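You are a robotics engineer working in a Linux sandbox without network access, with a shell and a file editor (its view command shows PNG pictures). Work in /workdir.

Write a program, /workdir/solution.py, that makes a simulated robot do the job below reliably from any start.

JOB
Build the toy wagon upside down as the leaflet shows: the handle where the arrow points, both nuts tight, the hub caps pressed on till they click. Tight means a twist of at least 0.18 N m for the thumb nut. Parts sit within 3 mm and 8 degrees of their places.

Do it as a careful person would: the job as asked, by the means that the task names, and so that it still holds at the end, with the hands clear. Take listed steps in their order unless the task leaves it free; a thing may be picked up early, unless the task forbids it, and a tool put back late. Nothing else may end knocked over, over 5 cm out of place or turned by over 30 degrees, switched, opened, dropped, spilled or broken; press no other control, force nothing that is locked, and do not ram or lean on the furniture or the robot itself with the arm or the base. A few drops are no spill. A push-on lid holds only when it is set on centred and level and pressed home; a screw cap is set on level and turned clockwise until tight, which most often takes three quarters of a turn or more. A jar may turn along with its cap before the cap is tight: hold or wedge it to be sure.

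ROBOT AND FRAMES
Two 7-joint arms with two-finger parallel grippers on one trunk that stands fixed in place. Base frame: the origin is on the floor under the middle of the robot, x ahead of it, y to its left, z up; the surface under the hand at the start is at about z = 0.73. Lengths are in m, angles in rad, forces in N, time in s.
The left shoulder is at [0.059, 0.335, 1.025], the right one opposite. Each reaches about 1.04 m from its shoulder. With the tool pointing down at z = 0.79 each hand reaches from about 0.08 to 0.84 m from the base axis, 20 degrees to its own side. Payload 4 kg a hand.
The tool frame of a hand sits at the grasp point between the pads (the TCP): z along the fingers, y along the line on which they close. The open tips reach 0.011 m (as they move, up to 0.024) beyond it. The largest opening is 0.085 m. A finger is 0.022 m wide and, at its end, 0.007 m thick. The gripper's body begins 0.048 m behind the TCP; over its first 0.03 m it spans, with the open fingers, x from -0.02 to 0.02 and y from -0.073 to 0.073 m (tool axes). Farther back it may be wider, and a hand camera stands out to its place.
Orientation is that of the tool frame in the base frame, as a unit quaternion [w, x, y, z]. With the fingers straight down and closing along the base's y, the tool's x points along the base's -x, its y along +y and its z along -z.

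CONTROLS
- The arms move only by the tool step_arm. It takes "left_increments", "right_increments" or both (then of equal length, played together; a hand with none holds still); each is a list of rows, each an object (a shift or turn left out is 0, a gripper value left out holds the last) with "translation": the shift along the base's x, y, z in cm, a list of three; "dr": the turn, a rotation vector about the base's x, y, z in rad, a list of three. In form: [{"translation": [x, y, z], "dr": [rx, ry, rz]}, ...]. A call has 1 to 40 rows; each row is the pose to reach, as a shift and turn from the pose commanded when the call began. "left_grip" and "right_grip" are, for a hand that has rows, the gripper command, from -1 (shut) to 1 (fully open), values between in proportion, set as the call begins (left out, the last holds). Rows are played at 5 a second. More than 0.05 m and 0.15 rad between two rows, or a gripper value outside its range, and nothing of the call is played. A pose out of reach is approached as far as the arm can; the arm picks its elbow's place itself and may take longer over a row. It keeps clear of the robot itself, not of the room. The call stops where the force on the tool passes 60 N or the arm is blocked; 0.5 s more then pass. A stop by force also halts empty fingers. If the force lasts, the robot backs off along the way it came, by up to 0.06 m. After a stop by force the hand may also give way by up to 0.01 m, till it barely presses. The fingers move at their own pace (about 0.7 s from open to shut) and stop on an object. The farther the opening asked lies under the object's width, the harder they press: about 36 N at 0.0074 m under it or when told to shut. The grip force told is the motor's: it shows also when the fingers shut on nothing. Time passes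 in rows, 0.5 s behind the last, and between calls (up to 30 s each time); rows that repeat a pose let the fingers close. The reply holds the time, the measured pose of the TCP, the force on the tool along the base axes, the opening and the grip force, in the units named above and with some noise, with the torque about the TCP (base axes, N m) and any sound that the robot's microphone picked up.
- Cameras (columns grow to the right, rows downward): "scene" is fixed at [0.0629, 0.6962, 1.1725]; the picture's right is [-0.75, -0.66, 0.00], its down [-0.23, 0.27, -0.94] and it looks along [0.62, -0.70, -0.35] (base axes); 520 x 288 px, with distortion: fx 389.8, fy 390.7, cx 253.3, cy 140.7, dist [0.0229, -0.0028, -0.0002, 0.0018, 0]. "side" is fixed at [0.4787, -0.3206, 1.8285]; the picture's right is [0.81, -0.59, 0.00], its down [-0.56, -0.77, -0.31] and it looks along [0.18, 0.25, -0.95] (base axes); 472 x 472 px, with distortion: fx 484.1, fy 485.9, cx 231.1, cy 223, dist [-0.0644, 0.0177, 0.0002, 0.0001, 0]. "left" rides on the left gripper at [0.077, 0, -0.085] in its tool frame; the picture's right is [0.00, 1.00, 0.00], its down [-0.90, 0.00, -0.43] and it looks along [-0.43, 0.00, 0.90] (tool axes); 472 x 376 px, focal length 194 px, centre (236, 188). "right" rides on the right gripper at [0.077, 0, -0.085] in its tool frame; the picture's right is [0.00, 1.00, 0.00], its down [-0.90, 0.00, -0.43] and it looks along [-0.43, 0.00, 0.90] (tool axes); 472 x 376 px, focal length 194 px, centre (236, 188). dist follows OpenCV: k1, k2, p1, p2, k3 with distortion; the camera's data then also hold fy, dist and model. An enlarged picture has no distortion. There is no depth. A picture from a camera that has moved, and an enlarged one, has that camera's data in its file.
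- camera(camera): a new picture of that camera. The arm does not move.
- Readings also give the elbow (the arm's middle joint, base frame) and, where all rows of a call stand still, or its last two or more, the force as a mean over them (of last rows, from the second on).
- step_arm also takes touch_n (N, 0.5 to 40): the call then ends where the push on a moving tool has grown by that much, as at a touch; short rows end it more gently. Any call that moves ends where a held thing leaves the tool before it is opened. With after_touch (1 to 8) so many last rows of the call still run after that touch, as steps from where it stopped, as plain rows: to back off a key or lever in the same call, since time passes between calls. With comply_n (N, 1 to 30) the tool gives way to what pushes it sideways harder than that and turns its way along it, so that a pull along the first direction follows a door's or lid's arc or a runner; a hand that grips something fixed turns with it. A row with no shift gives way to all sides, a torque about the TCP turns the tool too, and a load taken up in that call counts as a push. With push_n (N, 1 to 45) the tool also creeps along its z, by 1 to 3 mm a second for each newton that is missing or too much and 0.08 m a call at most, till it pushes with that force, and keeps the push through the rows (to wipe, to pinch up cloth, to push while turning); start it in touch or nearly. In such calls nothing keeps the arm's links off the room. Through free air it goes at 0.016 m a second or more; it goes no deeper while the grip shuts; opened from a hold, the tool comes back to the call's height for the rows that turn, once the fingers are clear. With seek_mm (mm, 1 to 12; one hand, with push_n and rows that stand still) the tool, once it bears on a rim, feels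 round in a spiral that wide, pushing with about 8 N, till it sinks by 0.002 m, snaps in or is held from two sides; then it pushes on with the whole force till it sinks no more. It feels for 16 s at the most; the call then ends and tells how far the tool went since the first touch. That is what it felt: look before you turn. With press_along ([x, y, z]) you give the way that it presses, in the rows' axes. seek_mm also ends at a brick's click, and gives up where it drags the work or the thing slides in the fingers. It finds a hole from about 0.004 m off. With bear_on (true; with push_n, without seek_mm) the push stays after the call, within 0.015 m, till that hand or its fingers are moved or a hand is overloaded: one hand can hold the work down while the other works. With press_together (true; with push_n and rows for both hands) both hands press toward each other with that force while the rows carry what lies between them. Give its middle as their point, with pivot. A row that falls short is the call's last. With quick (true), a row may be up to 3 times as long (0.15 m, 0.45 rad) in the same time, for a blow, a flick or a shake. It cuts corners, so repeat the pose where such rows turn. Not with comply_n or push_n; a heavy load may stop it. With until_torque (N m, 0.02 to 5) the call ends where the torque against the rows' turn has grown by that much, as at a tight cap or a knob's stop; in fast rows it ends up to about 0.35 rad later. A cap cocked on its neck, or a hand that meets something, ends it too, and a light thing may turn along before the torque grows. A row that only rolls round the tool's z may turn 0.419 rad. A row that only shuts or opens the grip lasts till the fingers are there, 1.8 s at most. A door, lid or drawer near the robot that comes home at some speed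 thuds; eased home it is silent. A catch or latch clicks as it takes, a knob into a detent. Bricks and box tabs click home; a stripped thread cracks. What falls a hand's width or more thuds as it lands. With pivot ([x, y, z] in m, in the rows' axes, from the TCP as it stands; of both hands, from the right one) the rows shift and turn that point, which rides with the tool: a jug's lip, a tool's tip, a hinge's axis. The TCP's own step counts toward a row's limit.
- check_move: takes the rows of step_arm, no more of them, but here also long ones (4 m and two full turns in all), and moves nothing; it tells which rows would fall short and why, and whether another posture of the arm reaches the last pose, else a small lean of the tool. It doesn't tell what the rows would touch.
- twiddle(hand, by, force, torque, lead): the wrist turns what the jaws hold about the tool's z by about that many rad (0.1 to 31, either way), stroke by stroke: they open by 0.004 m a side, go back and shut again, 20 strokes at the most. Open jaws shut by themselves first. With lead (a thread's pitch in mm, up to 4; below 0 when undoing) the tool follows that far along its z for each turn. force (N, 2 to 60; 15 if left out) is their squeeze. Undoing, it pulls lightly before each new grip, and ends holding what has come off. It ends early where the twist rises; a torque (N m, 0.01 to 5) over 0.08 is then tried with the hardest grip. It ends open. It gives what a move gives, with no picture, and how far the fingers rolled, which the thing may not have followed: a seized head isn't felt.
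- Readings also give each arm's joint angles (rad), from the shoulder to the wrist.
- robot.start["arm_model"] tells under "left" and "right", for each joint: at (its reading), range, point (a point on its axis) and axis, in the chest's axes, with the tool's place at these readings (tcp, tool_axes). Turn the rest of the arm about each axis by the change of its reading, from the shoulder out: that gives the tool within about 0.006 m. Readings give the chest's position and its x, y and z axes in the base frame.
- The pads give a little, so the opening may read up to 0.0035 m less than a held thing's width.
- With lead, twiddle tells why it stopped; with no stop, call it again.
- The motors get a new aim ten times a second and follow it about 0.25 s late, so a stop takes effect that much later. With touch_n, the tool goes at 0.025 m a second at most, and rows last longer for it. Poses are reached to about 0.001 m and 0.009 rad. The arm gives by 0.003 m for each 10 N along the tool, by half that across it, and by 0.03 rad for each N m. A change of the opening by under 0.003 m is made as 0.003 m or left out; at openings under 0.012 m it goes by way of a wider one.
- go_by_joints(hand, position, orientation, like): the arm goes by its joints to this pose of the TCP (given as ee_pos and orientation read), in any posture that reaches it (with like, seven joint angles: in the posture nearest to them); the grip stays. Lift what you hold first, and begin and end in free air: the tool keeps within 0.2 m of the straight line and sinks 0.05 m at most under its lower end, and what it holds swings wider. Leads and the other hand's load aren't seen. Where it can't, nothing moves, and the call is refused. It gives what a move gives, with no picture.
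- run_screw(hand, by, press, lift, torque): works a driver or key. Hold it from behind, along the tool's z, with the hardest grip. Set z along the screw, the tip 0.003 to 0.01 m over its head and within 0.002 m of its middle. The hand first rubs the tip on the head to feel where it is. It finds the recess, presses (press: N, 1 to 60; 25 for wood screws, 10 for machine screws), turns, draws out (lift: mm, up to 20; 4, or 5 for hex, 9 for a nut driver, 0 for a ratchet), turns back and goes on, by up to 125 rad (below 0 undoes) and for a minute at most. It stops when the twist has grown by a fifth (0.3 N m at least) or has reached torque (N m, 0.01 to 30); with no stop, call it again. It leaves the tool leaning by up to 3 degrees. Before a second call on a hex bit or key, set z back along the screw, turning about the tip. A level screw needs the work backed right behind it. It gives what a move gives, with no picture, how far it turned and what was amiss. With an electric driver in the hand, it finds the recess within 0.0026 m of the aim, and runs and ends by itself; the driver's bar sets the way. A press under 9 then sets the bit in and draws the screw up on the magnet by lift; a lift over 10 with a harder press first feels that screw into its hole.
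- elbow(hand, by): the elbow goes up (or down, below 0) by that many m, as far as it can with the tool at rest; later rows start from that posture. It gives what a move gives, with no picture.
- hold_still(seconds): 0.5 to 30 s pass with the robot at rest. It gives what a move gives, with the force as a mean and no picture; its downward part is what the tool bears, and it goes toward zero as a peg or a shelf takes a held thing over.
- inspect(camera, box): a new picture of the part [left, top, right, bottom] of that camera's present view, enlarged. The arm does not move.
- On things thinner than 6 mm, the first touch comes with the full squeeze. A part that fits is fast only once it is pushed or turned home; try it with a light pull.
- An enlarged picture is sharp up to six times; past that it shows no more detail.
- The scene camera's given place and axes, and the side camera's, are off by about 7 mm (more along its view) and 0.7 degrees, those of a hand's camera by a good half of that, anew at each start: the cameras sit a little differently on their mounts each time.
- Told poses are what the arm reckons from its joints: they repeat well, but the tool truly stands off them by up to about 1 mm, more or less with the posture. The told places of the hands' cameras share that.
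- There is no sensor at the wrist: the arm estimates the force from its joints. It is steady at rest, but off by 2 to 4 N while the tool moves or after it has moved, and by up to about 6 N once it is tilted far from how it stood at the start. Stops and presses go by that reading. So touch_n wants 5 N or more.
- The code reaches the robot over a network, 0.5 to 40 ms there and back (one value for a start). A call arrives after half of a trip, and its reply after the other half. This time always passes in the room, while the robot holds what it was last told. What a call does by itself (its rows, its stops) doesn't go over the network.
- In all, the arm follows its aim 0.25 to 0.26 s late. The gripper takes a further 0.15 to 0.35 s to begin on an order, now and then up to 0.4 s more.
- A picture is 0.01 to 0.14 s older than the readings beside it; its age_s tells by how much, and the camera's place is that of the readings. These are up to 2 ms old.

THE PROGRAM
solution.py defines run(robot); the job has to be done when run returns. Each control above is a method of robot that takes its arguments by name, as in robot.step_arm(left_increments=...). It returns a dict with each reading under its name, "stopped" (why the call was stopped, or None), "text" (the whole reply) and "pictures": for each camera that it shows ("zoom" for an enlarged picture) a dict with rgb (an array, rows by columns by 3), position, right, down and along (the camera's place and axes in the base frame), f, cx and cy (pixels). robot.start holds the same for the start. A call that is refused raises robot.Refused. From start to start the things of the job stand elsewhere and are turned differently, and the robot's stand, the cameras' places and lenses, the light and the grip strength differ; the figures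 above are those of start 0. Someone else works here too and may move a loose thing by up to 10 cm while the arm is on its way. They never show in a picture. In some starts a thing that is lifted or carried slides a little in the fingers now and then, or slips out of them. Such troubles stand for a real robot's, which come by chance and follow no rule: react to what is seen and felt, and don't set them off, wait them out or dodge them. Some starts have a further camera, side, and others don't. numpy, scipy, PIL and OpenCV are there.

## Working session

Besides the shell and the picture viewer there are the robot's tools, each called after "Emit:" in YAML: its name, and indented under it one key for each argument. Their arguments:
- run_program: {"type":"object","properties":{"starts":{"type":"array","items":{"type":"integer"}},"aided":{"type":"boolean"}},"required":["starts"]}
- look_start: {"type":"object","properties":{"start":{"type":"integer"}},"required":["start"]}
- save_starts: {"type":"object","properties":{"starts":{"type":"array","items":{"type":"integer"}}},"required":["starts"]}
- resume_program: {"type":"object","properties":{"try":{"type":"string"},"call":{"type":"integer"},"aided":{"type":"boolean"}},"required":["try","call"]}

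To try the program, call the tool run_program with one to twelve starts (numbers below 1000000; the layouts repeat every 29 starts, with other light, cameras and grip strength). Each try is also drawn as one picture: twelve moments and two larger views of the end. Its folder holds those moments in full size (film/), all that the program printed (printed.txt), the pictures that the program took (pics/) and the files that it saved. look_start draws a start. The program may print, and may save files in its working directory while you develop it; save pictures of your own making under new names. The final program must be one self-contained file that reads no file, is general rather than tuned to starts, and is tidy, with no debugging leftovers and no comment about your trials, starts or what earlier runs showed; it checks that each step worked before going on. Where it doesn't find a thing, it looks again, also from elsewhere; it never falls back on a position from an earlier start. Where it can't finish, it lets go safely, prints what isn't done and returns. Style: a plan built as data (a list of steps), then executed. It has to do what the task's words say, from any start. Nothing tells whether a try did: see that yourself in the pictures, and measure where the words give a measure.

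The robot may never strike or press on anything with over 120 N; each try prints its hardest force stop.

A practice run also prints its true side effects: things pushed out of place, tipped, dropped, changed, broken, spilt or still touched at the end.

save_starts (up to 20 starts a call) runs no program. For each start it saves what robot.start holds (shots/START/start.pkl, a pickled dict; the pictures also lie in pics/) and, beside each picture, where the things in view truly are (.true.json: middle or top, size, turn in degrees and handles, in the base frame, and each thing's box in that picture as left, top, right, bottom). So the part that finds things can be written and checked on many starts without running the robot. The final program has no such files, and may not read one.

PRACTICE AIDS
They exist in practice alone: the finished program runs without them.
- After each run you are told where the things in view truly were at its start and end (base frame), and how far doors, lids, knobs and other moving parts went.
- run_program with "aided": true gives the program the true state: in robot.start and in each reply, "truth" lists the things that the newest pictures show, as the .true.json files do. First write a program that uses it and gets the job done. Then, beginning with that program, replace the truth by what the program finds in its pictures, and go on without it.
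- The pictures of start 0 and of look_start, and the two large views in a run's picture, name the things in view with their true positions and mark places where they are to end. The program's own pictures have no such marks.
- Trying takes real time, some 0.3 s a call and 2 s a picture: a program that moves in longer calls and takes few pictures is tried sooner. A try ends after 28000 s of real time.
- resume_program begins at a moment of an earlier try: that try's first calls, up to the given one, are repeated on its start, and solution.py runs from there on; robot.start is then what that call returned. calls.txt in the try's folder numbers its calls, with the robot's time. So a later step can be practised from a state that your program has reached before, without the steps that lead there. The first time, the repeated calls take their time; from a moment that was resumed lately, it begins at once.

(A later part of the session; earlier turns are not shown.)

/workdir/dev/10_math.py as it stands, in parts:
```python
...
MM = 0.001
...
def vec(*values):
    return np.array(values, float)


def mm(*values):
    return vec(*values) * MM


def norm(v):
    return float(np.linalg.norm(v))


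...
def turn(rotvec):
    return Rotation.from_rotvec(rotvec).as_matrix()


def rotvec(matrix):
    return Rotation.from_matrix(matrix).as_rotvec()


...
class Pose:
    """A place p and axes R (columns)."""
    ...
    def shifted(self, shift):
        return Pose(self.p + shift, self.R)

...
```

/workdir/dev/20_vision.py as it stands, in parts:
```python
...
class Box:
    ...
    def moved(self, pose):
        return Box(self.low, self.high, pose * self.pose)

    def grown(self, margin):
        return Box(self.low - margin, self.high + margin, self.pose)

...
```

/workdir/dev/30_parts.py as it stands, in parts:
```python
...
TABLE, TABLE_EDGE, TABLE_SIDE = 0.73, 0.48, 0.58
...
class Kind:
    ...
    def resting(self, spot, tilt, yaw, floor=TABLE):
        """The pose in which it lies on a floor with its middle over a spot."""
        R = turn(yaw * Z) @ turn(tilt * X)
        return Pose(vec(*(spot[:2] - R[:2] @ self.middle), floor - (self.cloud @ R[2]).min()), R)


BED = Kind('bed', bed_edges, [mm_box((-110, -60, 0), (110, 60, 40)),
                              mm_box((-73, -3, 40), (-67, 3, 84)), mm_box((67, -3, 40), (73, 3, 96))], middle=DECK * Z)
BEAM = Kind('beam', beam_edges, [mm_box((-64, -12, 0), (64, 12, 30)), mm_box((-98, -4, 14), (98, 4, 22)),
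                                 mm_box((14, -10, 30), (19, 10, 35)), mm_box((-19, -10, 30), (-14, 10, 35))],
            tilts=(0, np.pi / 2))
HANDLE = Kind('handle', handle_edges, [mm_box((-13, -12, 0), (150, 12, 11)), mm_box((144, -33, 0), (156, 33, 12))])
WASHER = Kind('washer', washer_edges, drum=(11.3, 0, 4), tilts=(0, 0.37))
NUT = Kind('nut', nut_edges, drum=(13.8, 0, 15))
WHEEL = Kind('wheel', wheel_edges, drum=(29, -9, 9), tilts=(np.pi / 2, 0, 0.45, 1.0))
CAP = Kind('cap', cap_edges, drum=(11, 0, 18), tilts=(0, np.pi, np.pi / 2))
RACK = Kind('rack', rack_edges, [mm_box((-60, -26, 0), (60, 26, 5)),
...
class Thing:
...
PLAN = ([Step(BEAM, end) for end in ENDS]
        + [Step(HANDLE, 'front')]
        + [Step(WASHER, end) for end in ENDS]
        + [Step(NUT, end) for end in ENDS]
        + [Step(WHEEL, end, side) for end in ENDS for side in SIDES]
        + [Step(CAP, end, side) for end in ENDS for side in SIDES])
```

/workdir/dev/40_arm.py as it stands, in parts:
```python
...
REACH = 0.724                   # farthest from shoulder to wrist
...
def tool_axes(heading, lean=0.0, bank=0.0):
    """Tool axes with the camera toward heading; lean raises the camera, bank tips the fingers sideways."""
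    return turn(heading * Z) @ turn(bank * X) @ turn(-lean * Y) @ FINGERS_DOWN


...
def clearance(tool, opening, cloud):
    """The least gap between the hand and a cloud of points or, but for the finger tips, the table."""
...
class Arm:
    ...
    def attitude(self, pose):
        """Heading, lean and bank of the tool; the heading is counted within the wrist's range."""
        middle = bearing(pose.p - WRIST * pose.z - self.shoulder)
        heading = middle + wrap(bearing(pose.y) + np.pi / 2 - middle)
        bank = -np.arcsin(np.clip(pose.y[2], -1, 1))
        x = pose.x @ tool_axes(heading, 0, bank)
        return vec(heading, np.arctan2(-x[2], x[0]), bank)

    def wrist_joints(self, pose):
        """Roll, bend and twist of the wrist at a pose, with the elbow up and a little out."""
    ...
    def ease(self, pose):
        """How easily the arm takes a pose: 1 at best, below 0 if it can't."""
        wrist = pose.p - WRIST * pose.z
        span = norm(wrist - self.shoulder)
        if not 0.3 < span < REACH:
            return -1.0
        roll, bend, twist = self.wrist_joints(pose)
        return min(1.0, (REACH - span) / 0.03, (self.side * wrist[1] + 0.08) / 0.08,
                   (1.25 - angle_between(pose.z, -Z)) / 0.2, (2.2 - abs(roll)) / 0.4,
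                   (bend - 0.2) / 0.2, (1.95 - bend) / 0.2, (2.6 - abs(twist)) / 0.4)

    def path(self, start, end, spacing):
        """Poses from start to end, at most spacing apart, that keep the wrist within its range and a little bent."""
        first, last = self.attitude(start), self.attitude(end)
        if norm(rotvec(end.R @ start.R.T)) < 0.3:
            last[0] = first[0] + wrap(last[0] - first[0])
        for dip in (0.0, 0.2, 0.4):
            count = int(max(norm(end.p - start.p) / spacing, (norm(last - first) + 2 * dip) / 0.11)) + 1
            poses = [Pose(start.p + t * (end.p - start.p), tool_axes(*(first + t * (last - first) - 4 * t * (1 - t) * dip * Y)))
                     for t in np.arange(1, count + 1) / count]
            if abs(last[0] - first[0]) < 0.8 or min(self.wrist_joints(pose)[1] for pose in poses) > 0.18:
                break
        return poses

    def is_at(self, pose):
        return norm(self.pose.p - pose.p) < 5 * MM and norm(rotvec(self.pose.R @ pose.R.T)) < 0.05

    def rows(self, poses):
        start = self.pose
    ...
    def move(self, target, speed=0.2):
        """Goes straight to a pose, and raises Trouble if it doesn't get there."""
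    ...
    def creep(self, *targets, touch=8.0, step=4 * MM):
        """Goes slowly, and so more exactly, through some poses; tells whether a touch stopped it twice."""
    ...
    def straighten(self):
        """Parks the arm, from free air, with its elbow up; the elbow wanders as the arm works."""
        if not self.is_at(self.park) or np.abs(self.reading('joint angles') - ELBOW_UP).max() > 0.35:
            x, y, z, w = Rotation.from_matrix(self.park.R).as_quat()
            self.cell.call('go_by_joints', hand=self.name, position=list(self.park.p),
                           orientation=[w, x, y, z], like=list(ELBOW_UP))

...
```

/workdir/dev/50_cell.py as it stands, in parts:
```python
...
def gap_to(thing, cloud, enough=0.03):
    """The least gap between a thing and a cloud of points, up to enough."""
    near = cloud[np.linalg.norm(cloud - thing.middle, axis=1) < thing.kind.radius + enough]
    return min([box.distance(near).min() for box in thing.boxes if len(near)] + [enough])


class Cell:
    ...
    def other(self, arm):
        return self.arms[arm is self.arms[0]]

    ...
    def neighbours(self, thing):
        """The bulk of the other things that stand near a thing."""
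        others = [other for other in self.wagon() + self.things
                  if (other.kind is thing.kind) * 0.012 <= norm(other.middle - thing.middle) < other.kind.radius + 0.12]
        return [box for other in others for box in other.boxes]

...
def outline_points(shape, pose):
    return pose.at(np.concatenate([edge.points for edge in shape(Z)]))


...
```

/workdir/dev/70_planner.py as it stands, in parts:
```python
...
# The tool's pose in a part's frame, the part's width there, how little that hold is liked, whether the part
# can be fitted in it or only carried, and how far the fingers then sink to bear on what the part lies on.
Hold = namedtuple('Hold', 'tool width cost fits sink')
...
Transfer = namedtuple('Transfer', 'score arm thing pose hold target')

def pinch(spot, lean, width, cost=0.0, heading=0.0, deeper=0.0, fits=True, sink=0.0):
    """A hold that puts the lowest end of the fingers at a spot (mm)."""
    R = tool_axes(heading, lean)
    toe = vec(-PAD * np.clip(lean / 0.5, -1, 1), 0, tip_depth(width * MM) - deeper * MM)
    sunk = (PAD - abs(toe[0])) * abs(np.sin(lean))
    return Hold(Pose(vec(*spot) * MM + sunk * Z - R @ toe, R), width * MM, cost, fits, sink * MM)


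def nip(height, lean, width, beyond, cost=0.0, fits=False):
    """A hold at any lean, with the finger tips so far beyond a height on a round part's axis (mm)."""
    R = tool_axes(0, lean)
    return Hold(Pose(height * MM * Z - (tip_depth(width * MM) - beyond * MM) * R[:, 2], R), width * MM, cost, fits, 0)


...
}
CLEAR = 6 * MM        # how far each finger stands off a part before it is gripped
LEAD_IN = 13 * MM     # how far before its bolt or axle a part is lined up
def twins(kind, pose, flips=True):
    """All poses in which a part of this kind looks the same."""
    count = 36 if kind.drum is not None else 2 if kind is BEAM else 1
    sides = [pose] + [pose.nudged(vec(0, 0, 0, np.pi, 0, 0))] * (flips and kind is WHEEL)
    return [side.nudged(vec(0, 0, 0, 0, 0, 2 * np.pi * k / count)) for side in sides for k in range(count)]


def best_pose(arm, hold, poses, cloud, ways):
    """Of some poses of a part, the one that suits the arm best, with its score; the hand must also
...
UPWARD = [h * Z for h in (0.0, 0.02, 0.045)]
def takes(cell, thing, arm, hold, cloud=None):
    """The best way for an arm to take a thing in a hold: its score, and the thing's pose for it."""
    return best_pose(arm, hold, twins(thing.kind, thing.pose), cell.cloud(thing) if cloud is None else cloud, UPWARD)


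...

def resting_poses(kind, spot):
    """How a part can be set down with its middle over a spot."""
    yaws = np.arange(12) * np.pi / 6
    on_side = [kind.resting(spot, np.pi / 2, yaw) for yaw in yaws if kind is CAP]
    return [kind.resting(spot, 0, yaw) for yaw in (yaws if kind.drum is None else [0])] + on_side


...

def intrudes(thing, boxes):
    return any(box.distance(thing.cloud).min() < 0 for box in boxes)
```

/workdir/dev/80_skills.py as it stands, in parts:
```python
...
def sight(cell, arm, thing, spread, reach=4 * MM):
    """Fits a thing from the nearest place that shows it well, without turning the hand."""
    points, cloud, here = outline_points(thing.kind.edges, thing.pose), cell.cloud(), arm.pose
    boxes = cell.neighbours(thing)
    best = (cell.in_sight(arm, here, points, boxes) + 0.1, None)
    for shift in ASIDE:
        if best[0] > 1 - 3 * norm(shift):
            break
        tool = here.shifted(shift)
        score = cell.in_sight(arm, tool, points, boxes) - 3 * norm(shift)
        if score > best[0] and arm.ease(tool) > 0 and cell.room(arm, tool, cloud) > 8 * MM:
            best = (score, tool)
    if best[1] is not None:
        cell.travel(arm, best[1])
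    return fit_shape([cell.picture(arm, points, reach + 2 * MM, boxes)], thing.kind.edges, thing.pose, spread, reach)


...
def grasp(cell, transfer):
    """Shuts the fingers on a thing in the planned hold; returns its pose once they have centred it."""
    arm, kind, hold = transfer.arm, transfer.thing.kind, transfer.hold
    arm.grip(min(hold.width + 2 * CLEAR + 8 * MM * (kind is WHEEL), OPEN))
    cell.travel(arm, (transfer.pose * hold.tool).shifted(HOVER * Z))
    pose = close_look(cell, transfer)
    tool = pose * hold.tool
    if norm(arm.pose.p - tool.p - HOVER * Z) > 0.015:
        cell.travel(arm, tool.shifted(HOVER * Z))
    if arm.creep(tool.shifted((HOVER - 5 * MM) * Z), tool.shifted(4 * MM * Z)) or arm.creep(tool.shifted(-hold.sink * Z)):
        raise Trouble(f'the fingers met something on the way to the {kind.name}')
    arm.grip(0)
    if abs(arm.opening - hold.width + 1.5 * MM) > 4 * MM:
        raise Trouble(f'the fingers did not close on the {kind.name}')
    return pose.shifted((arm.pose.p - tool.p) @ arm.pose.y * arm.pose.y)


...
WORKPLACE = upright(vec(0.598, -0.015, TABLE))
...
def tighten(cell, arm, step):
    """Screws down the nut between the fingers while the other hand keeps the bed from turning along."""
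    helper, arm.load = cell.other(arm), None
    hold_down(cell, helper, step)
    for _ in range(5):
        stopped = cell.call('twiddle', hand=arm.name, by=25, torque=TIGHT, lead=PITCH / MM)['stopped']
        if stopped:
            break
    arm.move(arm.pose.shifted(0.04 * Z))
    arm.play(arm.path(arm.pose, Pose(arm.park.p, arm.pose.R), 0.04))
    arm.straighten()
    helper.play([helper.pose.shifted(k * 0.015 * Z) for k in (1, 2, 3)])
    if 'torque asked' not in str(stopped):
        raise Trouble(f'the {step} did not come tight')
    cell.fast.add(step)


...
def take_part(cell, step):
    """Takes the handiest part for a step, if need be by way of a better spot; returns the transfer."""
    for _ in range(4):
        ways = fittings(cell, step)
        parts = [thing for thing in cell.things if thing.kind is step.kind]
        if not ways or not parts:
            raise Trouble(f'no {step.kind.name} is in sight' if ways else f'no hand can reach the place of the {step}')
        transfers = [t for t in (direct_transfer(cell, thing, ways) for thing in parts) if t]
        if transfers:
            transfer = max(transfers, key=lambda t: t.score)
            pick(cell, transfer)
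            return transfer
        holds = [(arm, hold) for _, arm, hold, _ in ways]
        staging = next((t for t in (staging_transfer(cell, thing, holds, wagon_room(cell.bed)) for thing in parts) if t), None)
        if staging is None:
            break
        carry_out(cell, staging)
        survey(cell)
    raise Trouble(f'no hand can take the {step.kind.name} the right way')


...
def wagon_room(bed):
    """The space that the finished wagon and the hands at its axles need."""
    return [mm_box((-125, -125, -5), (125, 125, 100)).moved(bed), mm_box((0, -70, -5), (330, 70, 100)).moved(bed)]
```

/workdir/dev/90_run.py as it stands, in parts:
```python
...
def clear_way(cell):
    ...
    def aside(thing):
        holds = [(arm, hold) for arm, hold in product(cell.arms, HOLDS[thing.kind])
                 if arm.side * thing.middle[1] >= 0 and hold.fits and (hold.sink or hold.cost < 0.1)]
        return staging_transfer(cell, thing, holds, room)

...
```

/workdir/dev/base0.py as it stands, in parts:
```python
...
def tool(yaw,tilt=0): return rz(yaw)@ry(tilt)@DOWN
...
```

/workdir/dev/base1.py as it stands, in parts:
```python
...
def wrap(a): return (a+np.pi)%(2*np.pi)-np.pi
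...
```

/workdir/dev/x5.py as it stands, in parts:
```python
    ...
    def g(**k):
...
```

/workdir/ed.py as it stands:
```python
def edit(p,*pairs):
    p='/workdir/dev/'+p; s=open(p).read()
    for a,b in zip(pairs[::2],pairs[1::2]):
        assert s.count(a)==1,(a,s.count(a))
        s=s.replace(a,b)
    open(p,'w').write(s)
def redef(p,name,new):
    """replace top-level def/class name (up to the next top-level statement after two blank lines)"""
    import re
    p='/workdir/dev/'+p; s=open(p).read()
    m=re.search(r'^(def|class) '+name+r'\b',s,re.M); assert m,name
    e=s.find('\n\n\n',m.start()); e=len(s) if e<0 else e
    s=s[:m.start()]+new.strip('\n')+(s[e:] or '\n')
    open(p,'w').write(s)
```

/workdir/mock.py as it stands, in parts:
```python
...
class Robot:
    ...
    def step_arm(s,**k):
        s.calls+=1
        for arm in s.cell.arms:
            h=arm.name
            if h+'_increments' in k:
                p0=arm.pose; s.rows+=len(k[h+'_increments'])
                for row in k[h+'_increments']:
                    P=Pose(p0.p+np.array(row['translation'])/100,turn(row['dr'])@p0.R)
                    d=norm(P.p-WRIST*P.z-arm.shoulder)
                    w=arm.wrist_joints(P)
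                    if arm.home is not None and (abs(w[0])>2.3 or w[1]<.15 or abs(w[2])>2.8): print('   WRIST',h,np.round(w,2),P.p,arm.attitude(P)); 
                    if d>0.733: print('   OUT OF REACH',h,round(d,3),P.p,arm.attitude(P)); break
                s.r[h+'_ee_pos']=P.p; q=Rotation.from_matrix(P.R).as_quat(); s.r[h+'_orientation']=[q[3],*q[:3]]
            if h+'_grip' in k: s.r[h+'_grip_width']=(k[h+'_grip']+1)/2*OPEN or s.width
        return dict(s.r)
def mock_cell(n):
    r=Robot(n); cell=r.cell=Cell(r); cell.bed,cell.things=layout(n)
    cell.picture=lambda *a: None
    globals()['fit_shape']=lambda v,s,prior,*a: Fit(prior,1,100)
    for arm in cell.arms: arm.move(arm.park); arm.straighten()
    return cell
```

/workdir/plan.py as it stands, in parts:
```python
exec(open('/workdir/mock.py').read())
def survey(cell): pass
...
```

View /tmp/a.png

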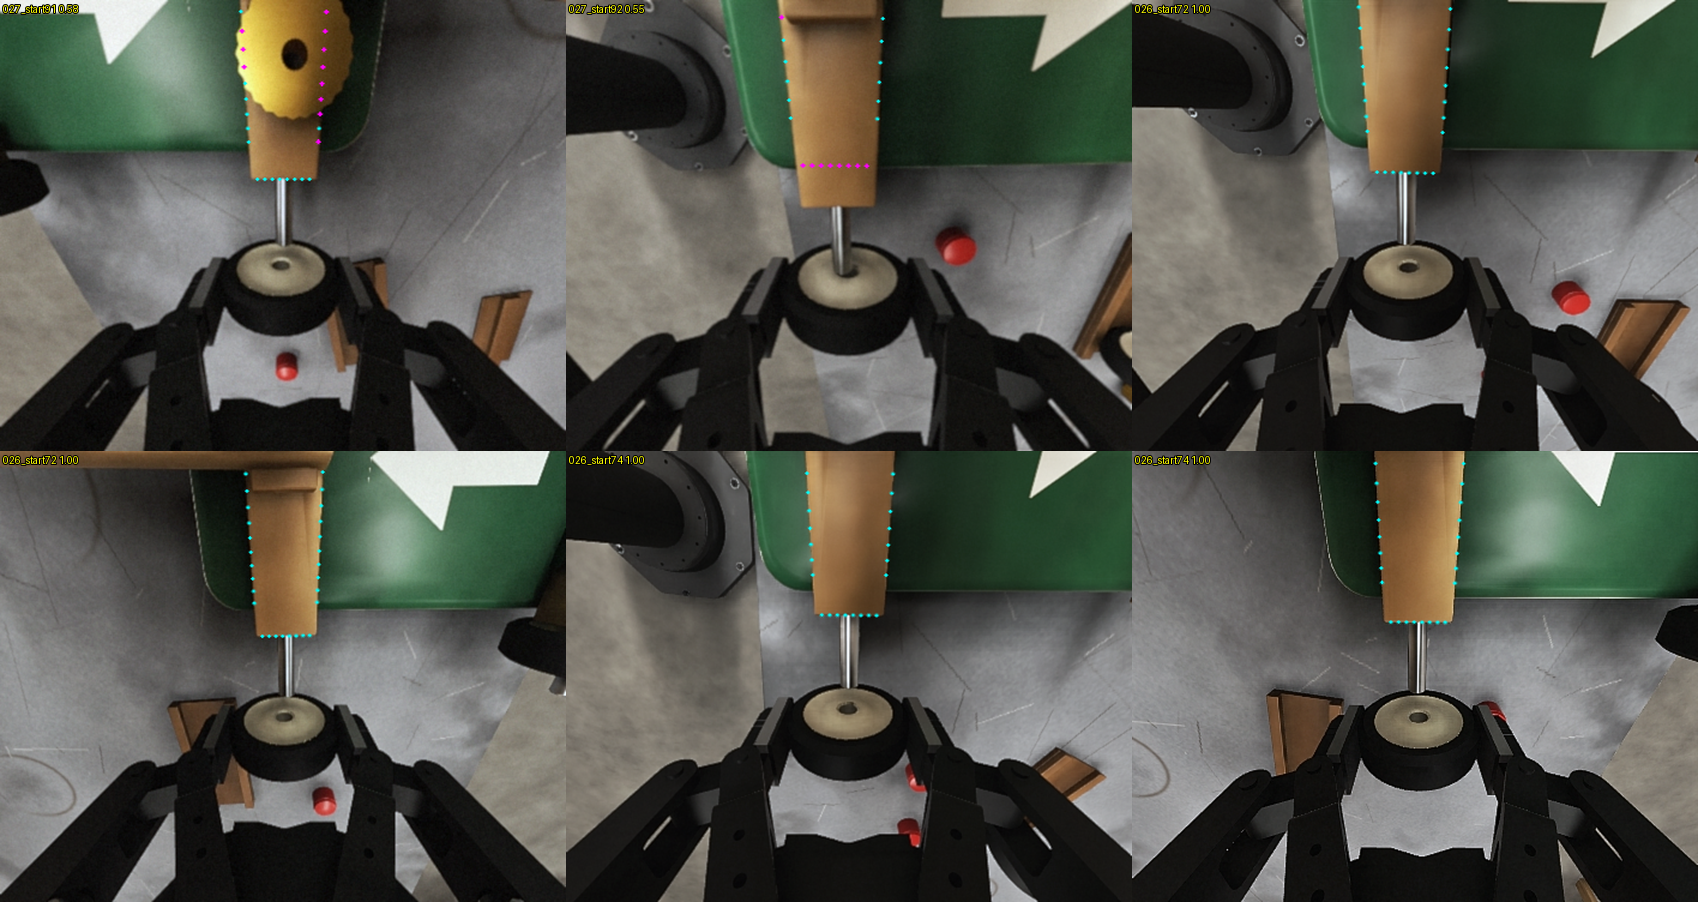

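```bash
cd /workdir && cp -r dev dev_bak_027 && python - <<'E'
from ed import *
import re
p='/workdir/dev/70_planner.py'; s=open(p).read()
a=s.index('def nip('); b=s.index('CLEAR = 6')
s=s[:a]+'''def carrying(holds, frame=Pose()):
    """The same holds for carrying only, if they are given in a frame that the part has when it lies some other way."""
    return [hold._replace(tool=frame * hold.tool, fits=False) for hold in holds]


BOLT_HOLDS = [pinch((0, 0, 50), lean, 6, 0.3 * lean, k * np.pi / 6) for lean in (0.0, 0.4, 0.75) for k in range(12)]
# Holds that leave the hand room both before and after a quarter turn of a part that has fallen over.
TURNING = {
    BEAM: [pinch((0, y * side, 31.5), lean, 38, 2, side * np.pi / 2, sink=2)   # by the two ribs
           for lean, y in ((1.05, -1), (-0.5, 8.3)) for side in (1, -1)],
    WHEEL: [pinch((0, 0, -7.5), lean, 58, 1, deeper=1) for lean in (0.8, 1.05, -0.5)],
    CAP: [pinch((x, 0, 1), lean, 22, 1) for lean, x in ((1.05, -1.3), (-0.5, 9.3))],
}
HOLDS = {
    BEAM: [pinch((x, 0, 7), lean, 24, abs(lean - 0.74) + abs(x) / 60)
           for lean in (0.74, 0.45, 0.95, 0.0) for x in (0, -22, 22)]
          + carrying(TURNING[BEAM])
          + carrying([pinch((x * np.cos(heading), 0, 5), lean, 30, 1, heading)
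                      for lean, x in ((0, 0), (0.3, -30), (0.7, -36)) for heading in (0, np.pi)],
                     Pose(mm(0, -12, 15), turn(-np.pi / 2 * X))),
    HANDLE: [pinch((42, 0, 1.2), lean, 24, abs(lean - 0.4)) for lean in (0.4, 0.65, 0.0)]
            + carrying([pinch((x, 0, 1.2), lean, 24, 0.2, heading)
                        for x in (80, 110) for lean in (0.0, 0.74) for heading in (0, np.pi)])
            + carrying([pinch((150, y * side, 1), lean, 11.5, 0.5, side * np.pi / 2) for side in (1, -1)
                        for lean, y in ((0.15, -29), (0.3, -31.5), (0.45, -33), (0.6, -30.5), (0.75, -26.5),
                                        (0.3, 23), (0.5, 22), (0.75, 25))]),
    WASHER: [pinch((0, 0, -2.4), lean, 22.6, abs(lean - 0.6)) for lean in (0.6, 0.74, 0.45, 0.9, 0.25)]
            + [pinch((0, 0, 1.4), lean, 22.6, 2 + lean, sink=2.4) for lean in (0.0, 0.45, 0.6, 0.74)],
    NUT: [pinch((0, 0, 4.5), 0.0, 27.6)] + carrying([pinch((0, 0, 2), lean, 27.6) for lean in (0.5, 0.8)]),
    WHEEL: [pinch((0, 0, -11), -np.pi / 2, 58, deeper=10)]
           + carrying(TURNING[WHEEL] + [pinch((0, 0, -7.5), lean, 58, 0.5) for lean in (-1.1, 0.0, 0.4)]),
    CAP: [pinch((0, 0, 2), 0.78, 22), pinch((0, 0, 2), 0.5, 22, 0.3)]
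         + carrying(TURNING[CAP] + [pinch((0, 0, 1.5), 0.0, 22)])
         + carrying(TURNING[CAP] + [pinch((0, 0, 3), lean, 22) for lean in (0.0, 0.6)], Pose(mm(0, 0, 18), turn(np.pi * Y)))
         + carrying([pinch((0, 0, 2), lean, width, 1, k * np.pi / 2)
                     for lean in (0.0, 0.5) for k, width in enumerate((22, 18, 22, 18))], Pose(mm(-11, 0, 9), turn(np.pi / 2 * Y))),
}
'''+s[b:]
a=s.index('def resting_poses('); b=s.index('def intrudes')
s=s[:a]+'''def allows(kind, hold, tilt):
    """Whether the table leaves a hand room for a hold on a part that lies at a tilt."""
    tools = [twin * hold.tool for twin in twins(kind, kind.resting(vec(0, 0), tilt, 0))]
    return any(tool.z[2] < -0.35 and clearance(tool, hold.width + 2 * CLEAR, np.zeros((0, 3))) > MM for tool in tools)


SPOTS = [vec(x, side * y) for x in np.arange(0.53, 0.8, 0.03) for y in np.arange(0.14, 0.48, 0.03) for side in (1, -1)]


def staging_transfer(cell, thing, tilt, next_holds, keep_out):
    """A transfer that lays a thing at a tilt on a free spot nearby, where it can be taken in one of next_holds."""
    kind, cloud = thing.kind, cell.cloud(thing)
    grasps = [(arm, hold, *takes(cell, thing, arm, hold, cloud))
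              for hold in HOLDS[kind] if allows(kind, hold, tilt) for arm in cell.arms]
    grasps = sorted([grasp for grasp in grasps if grasp[3] is not None], key=lambda g: g[1].cost - g[2])[:4]
    spots = sorted(SPOTS, key=lambda spot: norm(spot - thing.middle[:2])) if grasps else []
    yaws = np.arange(12 if tilt or kind.drum is None else 1) * np.pi / 6
    for (room, least), spot, yaw in product(((35 * MM, 1.7), (20 * MM, 1.3), (12 * MM, 0.3)), spots, yaws):
        there = Thing(kind, kind.resting(spot, tilt, yaw))
        if there.cloud[:, 0].min() < TABLE_EDGE + 0.02 or gap_to(there, cloud, room) < room or intrudes(there, keep_out):
            continue
        for arm, hold, _, pose in grasps:
            score, target = best_pose(arm, hold, twins(kind, there.pose), cloud, UPWARD)
            if score > least and any(takes(cell, there, *then, cloud)[0] > least for then in next_holds):
                return Transfer(score, arm, thing, pose, hold, target)
    return None


def better_place(cell, parts, ways, keep_out):
    """A transfer after which one of some parts can be taken in one of these ways or, failing that, be turned over."""
    kind = parts[0].kind
    aims = [(kind.tilts[0], [(arm, hold) for _, arm, hold, _ in ways])]
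    if kind in TURNING:
        aims.append((kind.tilts[1], list(product(cell.arms, TURNING[kind]))))
    return next(filter(None, (staging_transfer(cell, part, *aim, keep_out) for aim in aims for part in parts)), None)


'''+s[b:]
s=s.replace("def pinch(spot, lean, width, cost=0.0, heading=0.0, deeper=0.0, fits=True, sink=0.0):","def pinch(spot, lean, width, cost=0.0, heading=0.0, deeper=0.0, sink=0.0):")
s=s.replace("width * MM, cost, fits, sink * MM)","width * MM, cost, True, sink * MM)")
s=s.replace("and how far the fingers then sink to bear on what the part lies on.","and how far the fingers then sink along its z, to bear on what is there.")
s=s.replace("""        tool = pose * hold.tool
        ease = arm.ease(tool)
""","""        tool = pose * hold.tool
        ease = arm.ease(tool)
""")
open(p,'w').write(s)
edit('30_parts.py',"tilts=(0, np.pi, np.pi / 2))","tilts=(0, np.pi / 2, np.pi))")
edit('40_arm.py',"if not 0.3 < span < REACH:","if not 0.3 < span < REACH or pose.z[2] > -0.3:",
'''that keep the wrist within its range and a little bent."""''','''that keep the wrist within its range, and bent but not too far."""''',
"""        for dip in (0.0, 0.2, 0.4):
""","""        for dip in (0.0, 0.2, 0.4, -0.3, -0.6, 0.0):
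""",
"""            if abs(last[0] - first[0]) < 0.8 or min(self.wrist_joints(pose)[1] for pose in poses) > 0.18:
""","""            if abs(last[0] - first[0]) < 0.8 or all(0.18 < self.wrist_joints(pose)[1] < 1.9 for pose in poses):
""")
edit('80_skills.py',"tool.shifted(4 * MM * Z)) or arm.creep(tool.shifted(-hold.sink * Z)):","tool.shifted(4 * MM * Z)) or arm.creep(tool.shifted(-hold.sink * pose.z)):",
"""        holds = [(arm, hold) for _, arm, hold, _ in ways]
        staging = next((t for t in (staging_transfer(cell, thing, holds, wagon_room(cell.bed)) for thing in parts) if t), None)
""","""        staging = better_place(cell, parts, ways, wagon_room(cell.bed))
""",
"    points, cloud, here = outline_points(thing.kind.edges, thing.pose), cell.cloud(), arm.pose\n    boxes = cell.neighbours(thing)\n",
"    points, boxes, here = outline_points(thing.kind.edges, thing.pose), cell.neighbours(thing), arm.pose\n    cloud = np.concatenate([cell.cloud(), cell.other(arm).cloud])\n",
"cell.room(arm, tool, cloud) > 8 * MM:","cell.room(arm, tool, cloud) > 12 * MM:")
edit('90_run.py',"staging_transfer(cell, thing, holds, room)","staging_transfer(cell, thing, 0, holds, room)")
E
cat > rs.py <<'E'
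"""random rescue test of the planner: rs.py kind tilt n"""
exec(open('/workdir/mock.py').read())
def survey(cell): pass
_pick=pick; TR=[]
def pick(cell,t):
    cell.robot.width=t.hold.width; a=lambda p: np.round(t.arm.attitude(p * t.hold.tool), 1).tolist()
    TR.append(f"{t.arm.name[0]} w{t.hold.width*1000:.0f} {a(t.pose)}->{(t.target.p[:2]*1000).astype(int)} {a(t.target)}")
    _pick(cell,t)
def job(i):
    rng=np.random.default_rng(i); cell=mock_cell(i%20); kind=globals()[sys.argv[1].upper()]; del TR[:]
    steps=[s for s in PLAN if s.kind is kind]; step=steps[rng.integers(len(steps))]; cell.bed=WORKPLACE
    for s in PLAN[:PLAN.index(step)+1]:
        t=min((t for t in cell.things if t.kind is s.kind),key=lambda t:norm(t.middle-(cell.bed*s.slot).p)); cell.things.remove(t)
        if s!=step: cell.fitted.append(s)
    cell.things=[o for o in cell.things if o.kind not in HOLDS or o.kind is WHEEL or not intrudes(o,[BED.boxes[0].grown(.005).moved(cell.bed)])]
    others=[o for o in cell.things if o.kind is kind]
    import copy; k2=copy.copy(kind)
    for o in others: o.kind=k2
    while True:
        u=rng.uniform(); spot=t.middle*u+(1-u)*(cell.bed*step.slot).p+rng.normal(0,.04,3); d=Thing(kind,kind.resting(spot,np.radians(float(sys.argv[2])),rng.uniform(-np.pi,np.pi)))
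        if gap_to(d,cell.cloud())>.001 and d.middle[0]>.49 and not intrudes(d,Thing(BED,cell.bed).boxes): break
    cell.things.append(d); t0=time.time()
    try: take_part(cell,step); r='ok  '
    except Trouble as e: r='FAIL'
    print(r,i,(d.middle[:2]*1000).astype(int),'z',d.pose.z[:2].round(1),'gap %.0f'%(1000*gap_to(d,cell.cloud(d))),'%.0fs'%(time.time()-t0),' | '.join(TR[:-1] if r[0]=='o' else TR),flush=True); return r[0]=='o'
import multiprocessing as mp
with mp.Pool(2) as P: R=P.map(job,range(int(sys.argv[3])),1)
print(sum(R),'of',len(R))
E
sed -i 's/if arm.home is not None and (abs(w\[0\])>2.3 or w\[1\]<.15 or/if (abs(w[0])>2.3 or w[1]<.15 or w[1]>1.95 or/' mock.py
grep -q go_by_joints mock.py || python - <<'E'
s=open('/workdir/mock.py').read()
s=s.replace("def mock_cell","""    def go_by_joints(s,hand,position,orientation,like):
        s.r[hand+'_ee_pos']=np.array(position); s.r[hand+'_orientation']=orientation; s.r[hand+'_joint angles']=np.array(like); return dict(s.r)
    def elbow(s,**k): return dict(s.r)
def mock_cell""").replace("arm.move(arm.park); arm.straighten()","arm.straighten()")
open('/workdir/mock.py','w').write(s)
E
export OMP_NUM_THREADS=1; time python rs.py cap 90 30 | cut -c1-200
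```

```text
ok   1 [ 564 -123] z [-0.5 -0.9] gap 23 2s r w22 [-2.1, -0.5, -0.0]->[ 680 -290] [1.6, 1.1, -0.0]
ok   0 [ 684 -150] z [0.5 0.9] gap 30 8s r w18 [-0.5, -0.2, -0.0]->[ 659 -170] [1.6, -0.2, -0.0] | r w22 [3.1, -0.5, 0.0]->[ 710 -380] [1.4, 1.1, -0.0]
ok   3 [ 674 -147] z [-0.4 -0.9] gap 29 1s r w22 [-2.0, -0.5, -0.0]->[ 680 -320] [1.6, 1.1, -0.0]
ok   4 [649 197] z [0.6 0.8] gap 30 1s l w22 [1.0, -0.5, -0.0]->[680 290] [-1.6, 1.1, -0.0]
ok   2 [510 274] z [-0.8 -0.6] gap 30 10s l w22 [-2.5, -0.5, -0.0]->[530 260] [-2.1, 1.1, -0.0]
ok   5 [646 180] z [-0.7 -0.7] gap 28 4s l w22 [0.8, -0.0, 0.0]->[615 162] [-2.1, 0.0, 0.0] | l w22 [-2.1, 1.1, 0.0]->[620 170] [0.7, -0.5, -0.0]
ok   7 [ 645 -299] z [0.7 0.7] gap 30 1s r w22 [0.8, -0.5, -0.0]->[ 680 -290] [1.6, 1.1, -0.0]
ok   8 [707  86] z [-0.6 -0.8] gap 23 4s l w22 [0.9, -0.0, 0.0]->[645 132] [-2.1, 0.0, 0.0] | l w22 [1.0, -0.5, -0.0]->[680 320] [-1.6, 1.1, -0.0]
ok   9 [ 597 -162] z [-0.1 -1. ] gap 30 1s r w22 [-1.7, -0.5, -0.0]->[ 710 -350] [1.4, 1.1, -0.0]
ok   6 [ 584 -121] z [-0.1  1. ] gap 30 11s r w18 [0.1, 0.0, 0.0]->[ 551 -170] [-1.6, -0.2, -0.0] | r w22 [-0.0, -0.5, 0.0]->[ 710 -380] [1.4, 1.1, -0.0]
ok   11 [614  88] z [0.4 0.9] gap 30 1s l w22 [-2.0, 1.1, 0.0]->[620 140] [0.7, -0.5, -0.0]
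   OUT OF REACH left 0.737 [0.75 0.24 0.79] [-2.33  0.2  -0.  ]
   OUT OF REACH left 0.747 [0.75 0.24 0.79] [-2.24  0.26 -0.  ]
   OUT OF REACH left 0.755 [0.76 0.24 0.79] [-2.16  0.33 -0.  ]
   OUT OF REACH left 0.76 [0.76 0.25 0.79] [-2.07  0.4  -0.  ]
FAIL 12 [725 202] z [-1.   0.1] gap 18 1s l w22 [-3.3, -0.5, -0.0]->[800 260] [-1.2, 1.1, -0.0]
ok   13 [ 650 -235] z [-1.  -0.2] gap 29 2s r w22 [0.2, 0.0, 0.0]->[ 620 -221] [1.6, 0.0, 0.0] | r w22 [1.6, 1.1, 0.0]->[ 620 -230] [-0.7, -0.5, -0.0]
ok   14 [620 230] z [ 1. -0.] gap 30 5s l w22 [-0.0, -0.0, -0.0]->[620 239] [-1.6, 0.0, -0.0] | l w22 [-1.6, -0.5, -0.0]->[740 320] [-1.2, 1.1, -0.0]
ok   15 [ 580 -199] z [-0.8  0.6] gap 30 2s r w22 [2.5, -0.5, -0.0]->[ 680 -290] [1.6, 1.1, -0.0]
ok   10 [ 632 -120] z [-0.8  0.7] gap 22 14s r w18 [0.9, 0.2, 0.0]->[ 551 -170] [-1.6, -0.2, -0.0] | r w22 [-0.0, -0.5, 0.0]->[ 710 -350] [1.4, 1.1, -0.0]
ok   16 [671  90] z [0.1 1. ] gap 16 1s l w22 [-1.7, 1.1, 0.0]->[650 140] [1.0, -0.5, -0.0]
ok   18 [ 684 -283] z [ 0.4 -0.9] gap 9 2s r w18 [0.4, -0.0, -0.0]->[ 650 -281] [-0.0, -0.2, -0.0] | r w22 [1.6, 1.1, 0.0]->[ 650 -290] [1.2, -0.5, -0.0]
ok   19 [704 235] z [ 1.  -0.2] gap 13 2s l w22 [-0.2, 0.0, -0.0]->[680 269] [-1.6, -0.0, -0.0] | l w22 [-1.6, -0.5, -0.0]->[680 290] [-1.6, 1.1, -0.0]
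ok   17 [585  98] z [-1. -0.] gap 30 6s l w22 [0.0, 0.0, 0.0]->[582 135] [-2.6, 0.0, 0.0] | l w22 [0.5, -0.5, -0.0]->[680 320] [-1.6, 1.1, -0.0]
FAIL 21 [495 -95] z [-0.9  0.3] gap 8 2s 
ok   20 [ 708 -180] z [-0.4  0.9] gap 6 5s r w22 [-1.1, -0.0, 0.0]->[ 650 -161] [1.6, -0.0, 0.0] | r w22 [1.6, 1.1, 0.0]->[ 650 -170] [-1.0, -0.5, -0.0]
ok   23 [565 106] z [-0.5 -0.9] gap 30 6s l w22 [-2.1, -0.0, -0.0]->[552 135] [0.5, 0.0, -0.0] | l w22 [0.5, -0.5, -0.0]->[800 230] [-1.2, 1.1, -0.0]
ok   24 [ 520 -138] z [ 0.4 -0.9] gap 30 1s r w22 [2.0, 1.1, 0.0]->[ 530 -170] [-0.2, -0.5, -0.0]
ok   22 [600 211] z [ 0.6 -0.8] gap 30 10s l w22 [-0.9, -0.5, -0.0]->[590 200] [-1.9, 1.1, -0.0]
ok   25 [632 274] z [1.  0.1] gap 30 2s l w22 [0.1, 0.0, -0.0]->[620 269] [-1.6, 0.0, -0.0] | l w22 [-1.6, -0.5, -0.0]->[680 320] [-1.6, 1.1, -0.0]
FAIL 26 [734  58] z [ 0.3 -1. ] gap 19 2s 
FAIL 28 [742  76] z [-0.9 -0.5] gap 30 2s 
ok   27 [599  73] z [1.  0.2] gap 16 4s l w18 [-1.3, 0.7, 0.0]->[582 135] [-1.0, -0.0, -0.0] | l w22 [0.5, -0.5, -0.0]->[680 320] [-1.6, 1.1, -0.0]
ok   29 [ 631 -211] z [-0.1  1. ] gap 30 4s r w22 [1.7, -0.5, -0.0]->[ 710 -350] [1.4, 1.1, -0.0]
26 of 30
real	1m2.375s
user	1m50.199s
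sys	0m0.236s
```

```bash
cd /workdir && python - <<'E'
from ed import *
s=open('/workdir/dev/40_arm.py').read()
a=s.index("    def path("); b=s.index("    def is_at")
s=s[:a]+'''    def path(self, start, end, spacing):
        """Poses from start to end, at most spacing apart; in a wide turn the tool leans as it suits the arm."""
        first, last = self.attitude(start), self.attitude(end)
        if norm(rotvec(end.R @ start.R.T)) < 0.3:
            last[0] = first[0] + wrap(last[0] - first[0])
        options = []
        for dip in (0.0, 0.2, 0.4, -0.3, -0.6):
            count = int(max(norm(end.p - start.p) / spacing, (norm(last - first) + 2 * abs(dip)) / 0.11)) + 1
            poses = [Pose(start.p + t * (end.p - start.p), tool_axes(*(first + t * (last - first) - 4 * t * (1 - t) * dip * Y)))
                     for t in np.arange(1, count + 1) / count]
            strained = abs(last[0] - first[0]) > 0.8 and sum(self.ease(pose) < -0.1 for pose in poses)
            if not strained:
                return poses
            options.append((strained / count, poses))
        return min(options, key=lambda option: option[0])[1]

'''+s[b:]
open('/workdir/dev/40_arm.py','w').write(s)
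E
export OMP_NUM_THREADS=1; (python rs.py cap 180 14;  python rs.py wheel 0 16; python rs.py beam 90 20) | cut -c1-200
```

```text
ok   1 [ 564 -123] z [-0. -0.] gap 25 10s r w22 [1.6, 1.1, 0.0]->[ 582 -195] [2.6, -0.5, 0.0] | r w22 [-0.5, -0.5, -0.0]->[ 680 -290] [1.6, 1.1, -0.0]
ok   0 [ 684 -150] z [0. 0.] gap 30 13s r w22 [1.7, 1.1, -0.0]->[ 582 -195] [2.6, -0.5, 0.0] | r w22 [-0.5, -0.5, -0.0]->[ 710 -380] [1.4, 1.1, -0.0]
ok   2 [510 274] z [-0. -0.] gap 30 11s l w22 [-2.0, 1.1, -0.0]->[530 269] [1.6, -0.5, 0.0] | l w22 [-1.6, -0.5, -0.0]->[530 260] [-2.1, 1.1, -0.0]
ok   3 [ 674 -147] z [-0. -0.] gap 29 11s r w22 [1.7, 1.1, 0.0]->[ 582 -195] [2.6, -0.5, 0.0] | r w22 [-0.5, -0.5, -0.0]->[ 680 -320] [1.6, 1.1, -0.0]
ok   4 [649 197] z [0. 0.] gap 30 5s l w22 [-1.8, 1.1, 0.0]->[645 222] [-2.1, -0.5, 0.0] | l w22 [1.0, -0.5, -0.0]->[680 290] [-1.6, 1.1, -0.0]
ok   5 [646 180] z [-0. -0.] gap 27 6s l w22 [-1.8, 1.1, -0.0]->[645 222] [-2.1, -0.5, 0.0] | l w22 [1.0, -0.5, -0.0]->[680 320] [-1.6, 1.1, -0.0]
ok   7 [ 645 -299] z [0. 0.] gap 30 1s r w22 [1.6, 1.1, -0.0]->[ 650 -281] [1.6, -0.5, 0.0] | r w22 [1.6, 1.1, 0.0]->[ 650 -290] [1.2, -0.5, -0.0]
ok   6 [ 584 -121] z [-0.  0.] gap 30 8s r w22 [2.0, 1.1, -0.0]->[ 582 -195] [2.6, -0.5, 0.0] | r w22 [-0.5, -0.5, -0.0]->[ 710 -380] [1.4, 1.1, -0.0]
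ok   8 [707  86] z [-0. -0.] gap 25 10s l w22 [-1.6, 1.1, -0.0]->[582 165] [-2.6, -0.5, 0.0] | l w22 [0.5, -0.5, -0.0]->[680 320] [-1.6, 1.1, -0.0]
ok   9 [ 597 -162] z [-0. -0.] gap 30 8s r w22 [2.2, 1.1, 0.0]->[ 582 -195] [2.6, -0.5, 0.0] | r w22 [-0.5, -0.5, -0.0]->[ 710 -350] [1.4, 1.1, -0.0]
ok   10 [ 632 -120] z [-0.  0.] gap 25 8s r w22 [1.9, 1.1, 0.0]->[ 582 -195] [2.6, -0.5, 0.0] | r w22 [-0.5, -0.5, -0.0]->[ 710 -350] [1.4, 1.1, -0.0]
ok   11 [614  88] z [0. 0.] gap 29 9s l w22 [-1.7, 1.0, 0.0]->[582 165] [-2.6, -0.5, 0.0] | l w22 [0.5, -0.5, -0.0]->[740 290] [-1.4, 1.1, -0.0]
ok   13 [ 650 -235] z [-0. -0.] gap 27 3s r w22 [1.8, 1.1, 0.0]->[ 620 -251] [1.6, -0.5, 0.0] | r w22 [1.6, 1.1, 0.0]->[ 620 -260] [0.9, -0.5, -0.0]
ok   12 [725 202] z [-0.  0.] gap 18 17s l w22 [-1.5, 1.1, -0.0]->[620 239] [1.6, -0.5, 0.0] | l w22 [-1.6, -0.5, -0.0]->[800 260] [-1.2, 1.1, -0.0]
14 of 14
ok   0 [ 714 -137] z [0. 0.] gap 16 1s r w58 [1.7, 0.8, -0.0]->[ 770 -140] [-1.6, -0.8, 0.2]
ok   1 [ 613 -123] z [0. 0.] gap 12 2s r w58 [1.6, 0.8, -0.0]->[ 620 -170] [-1.6, -0.8, -0.0]
ok   2 [ 674 -241] z [0. 0.] gap 7 1s r w58 [1.1, 0.8, -0.0]->[ 650 -260] [-1.6, -0.8, -0.0]
ok   3 [ 738 -123] z [0. 0.] gap 2 2s r w58 [1.5, 0.8, -0.0]->[ 650 -290] [2.6, -0.8, 0.2]
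ok   4 [666 107] z [0. 0.] gap 12 1s l w58 [-1.8, 0.8, -0.0]->[620 140] [1.6, -0.8, -0.0]
ok   5 [649 108] z [0. 0.] gap 30 2s l w58 [-1.7, 0.8, -0.0]->[620 140] [1.0, -0.8, -0.0]
ok   6 [ 628 -141] z [0. 0.] gap 3 2s r w58 [2.1, 0.8, -0.0]->[ 590 -170] [-1.0, -0.8, -0.0]
ok   8 [611  99] z [0. 0.] gap 17 2s l w58 [-1.8, 0.8, -0.0]->[620 140] [1.6, -0.8, -0.0]
ok   7 [ 600 -138] z [0. 0.] gap 9 3s r w58 [1.3, 0.8, -0.0]->[ 590 -170] [-1.6, -0.8, -0.0]
ok   9 [ 648 -142] z [0. 0.] gap 13 2s r w58 [1.1, 0.8, -0.0]->[ 650 -230] [2.6, -0.8, -0.0]
ok   11 [538  94] z [0. 0.] gap 8 2s l w58 [-2.0, 0.8, -0.0]->[530 140] [1.0, -0.8, -0.0]
ok   10 [ 600 -121] z [0. 0.] gap 14 3s r w58 [1.9, 1.1, -0.0]->[ 620 -170] [-0.5, -0.5, 0.2]
ok   12 [650 232] z [0. 0.] gap 8 1s l w58 [-1.9, 0.8, -0.0]->[620 230] [-1.6, -0.8, -0.0]
ok   14 [555 173] z [0. 0.] gap 30 1s l w58 [-1.9, 0.8, -0.0]->[560 170] [1.6, -0.8, -0.0]
ok   15 [ 653 -266] z [0. 0.] gap 10 1s r w58 [1.6, 0.8, -0.0]->[ 650 -290] [-1.6, -0.8, -0.0]
ok   13 [ 620 -115] z [0. 0.] gap 8 2s r w58 [1.6, 0.8, -0.0]->[ 620 -230] [-1.6, -0.8, -0.0]
16 of 16
ok   0 [578 250] z [-0.2  1. ] gap 27 3s l w38 [1.7, -0.5, -0.0]->[740 410] [-1.0, 1.1, -0.0]
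FAIL 2 [564 291] z [-0.8 -0.6] gap 3 0s 
ok   1 [ 535 -114] z [-0.3 -1. ] gap 9 4s r w38 [-1.9, -0.5, -0.0]->[ 800 -380] [-1.0, 1.1, -0.0]
ok   3 [ 571 -305] z [ 0.5 -0.9] gap 30 2s r w38 [-1.0, -0.5, -0.0]->[ 740 -380] [1.0, 1.1, -0.0]
ok   4 [560 159] z [0.6 0.8] gap 30 3s l w38 [1.0, -0.5, 0.0]->[770 380] [-1.0, 1.1, -0.0]
ok   5 [ 581 -234] z [-0.7 -0.7] gap 30 3s r w30 [-0.7, -0.0, -0.0]->[ 582 -272] [2.6, -0.0, -0.0] | r w38 [1.0, -0.5, 0.0]->[ 710 -470] [1.0, 1.1, -0.0]
ok   7 [566 165] z [0.7 0.7] gap 30 2s l w38 [0.8, -0.5, 0.0]->[680 350] [-1.6, 1.1, -0.0]
ok   6 [496 196] z [-1.   0.3] gap 30 4s l w30 [1.3, -0.0, -0.0]->[547 222] [-1.0, -0.0, -0.0] | l w38 [0.5, -0.5, -0.0]->[740 380] [-1.0, 1.1, -0.0]
ok   8 [ 507 -254] z [-0.6 -0.8] gap 30 3s r w38 [-2.3, -0.5, 0.0]->[ 710 -470] [1.0, 1.1, -0.0]
ok   9 [ 497 -150] z [-0.7 -0.7] gap 30 3s r w30 [2.3, -0.0, -0.0]->[ 515 -320] [-1.6, -0.0, -0.0] | r w38 [-0.0, -0.5, 0.0]->[ 740 -380] [1.0, 1.1, -0.0]
ok   10 [629  90] z [0.4 0.9] gap 6 4s l w30 [-0.4, -0.0, -0.0]->[547 267] [-2.1, -0.0, -0.0] | l w38 [-0.5, -0.5, 0.0]->[740 440] [-1.0, 1.1, -0.0]
ok   11 [528  96] z [0.1 1. ] gap 29 4s l w38 [1.5, -0.5, 0.0]->[740 410] [-1.0, 1.1, -0.0]
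ok   13 [550 196] z [0.1 1. ] gap 5 1s l w38 [-1.7, 1.1, -0.0]->[560 200] [-0.5, -0.5, -0.0]
ok   12 [635 297] z [-1.   0.1] gap 30 4s l w30 [-1.7, -0.0, -0.0]->[602 297] [-1.0, -0.0, -0.0] | l w38 [-2.6, -0.5, 0.0]->[740 440] [-1.0, 1.1, -0.0]
ok   14 [545  80] z [ 0. -1.] gap 15 4s l w30 [-3.1, -0.0, -0.0]->[582 397] [-0.5, -0.0, -0.0] | l w38 [1.0, -0.5, 0.0]->[710 470] [-1.0, 1.1, -0.0]
ok   15 [ 534 -277] z [-0.8  0.6] gap 30 3s r w38 [2.5, -0.5, -0.0]->[ 710 -470] [1.0, 1.1, -0.0]
ok   16 [603 268] z [-0.9  0.4] gap 30 2s l w30 [1.2, -0.0, -0.0]->[582 272] [-2.6, -0.0, -0.0] | l w38 [-1.0, -0.5, 0.0]->[680 350] [-1.6, 1.1, -0.0]
ok   17 [627 272] z [ 0.8 -0.5] gap 15 3s l w30 [1.0, -0.0, -0.0]->[632 297] [-1.0, -0.0, -0.0] | l w38 [-2.6, -0.5, 0.0]->[740 380] [-1.0, 1.1, -0.0]
ok   18 [548 151] z [-0.7  0.7] gap 25 4s l w30 [0.8, -0.0, -0.0]->[547 237] [-2.1, -0.0, -0.0] | l w38 [-0.5, -0.5, 0.0]->[740 440] [-1.0, 1.1, -0.0]
ok   19 [617 255] z [ 1.  -0.2] gap 30 2s l w30 [-1.8, -0.0, -0.0]->[577 252] [-1.0, -0.0, -0.0] | l w38 [0.5, -0.5, -0.0]->[680 350] [-1.6, 1.1, -0.0]
19 of 20
```

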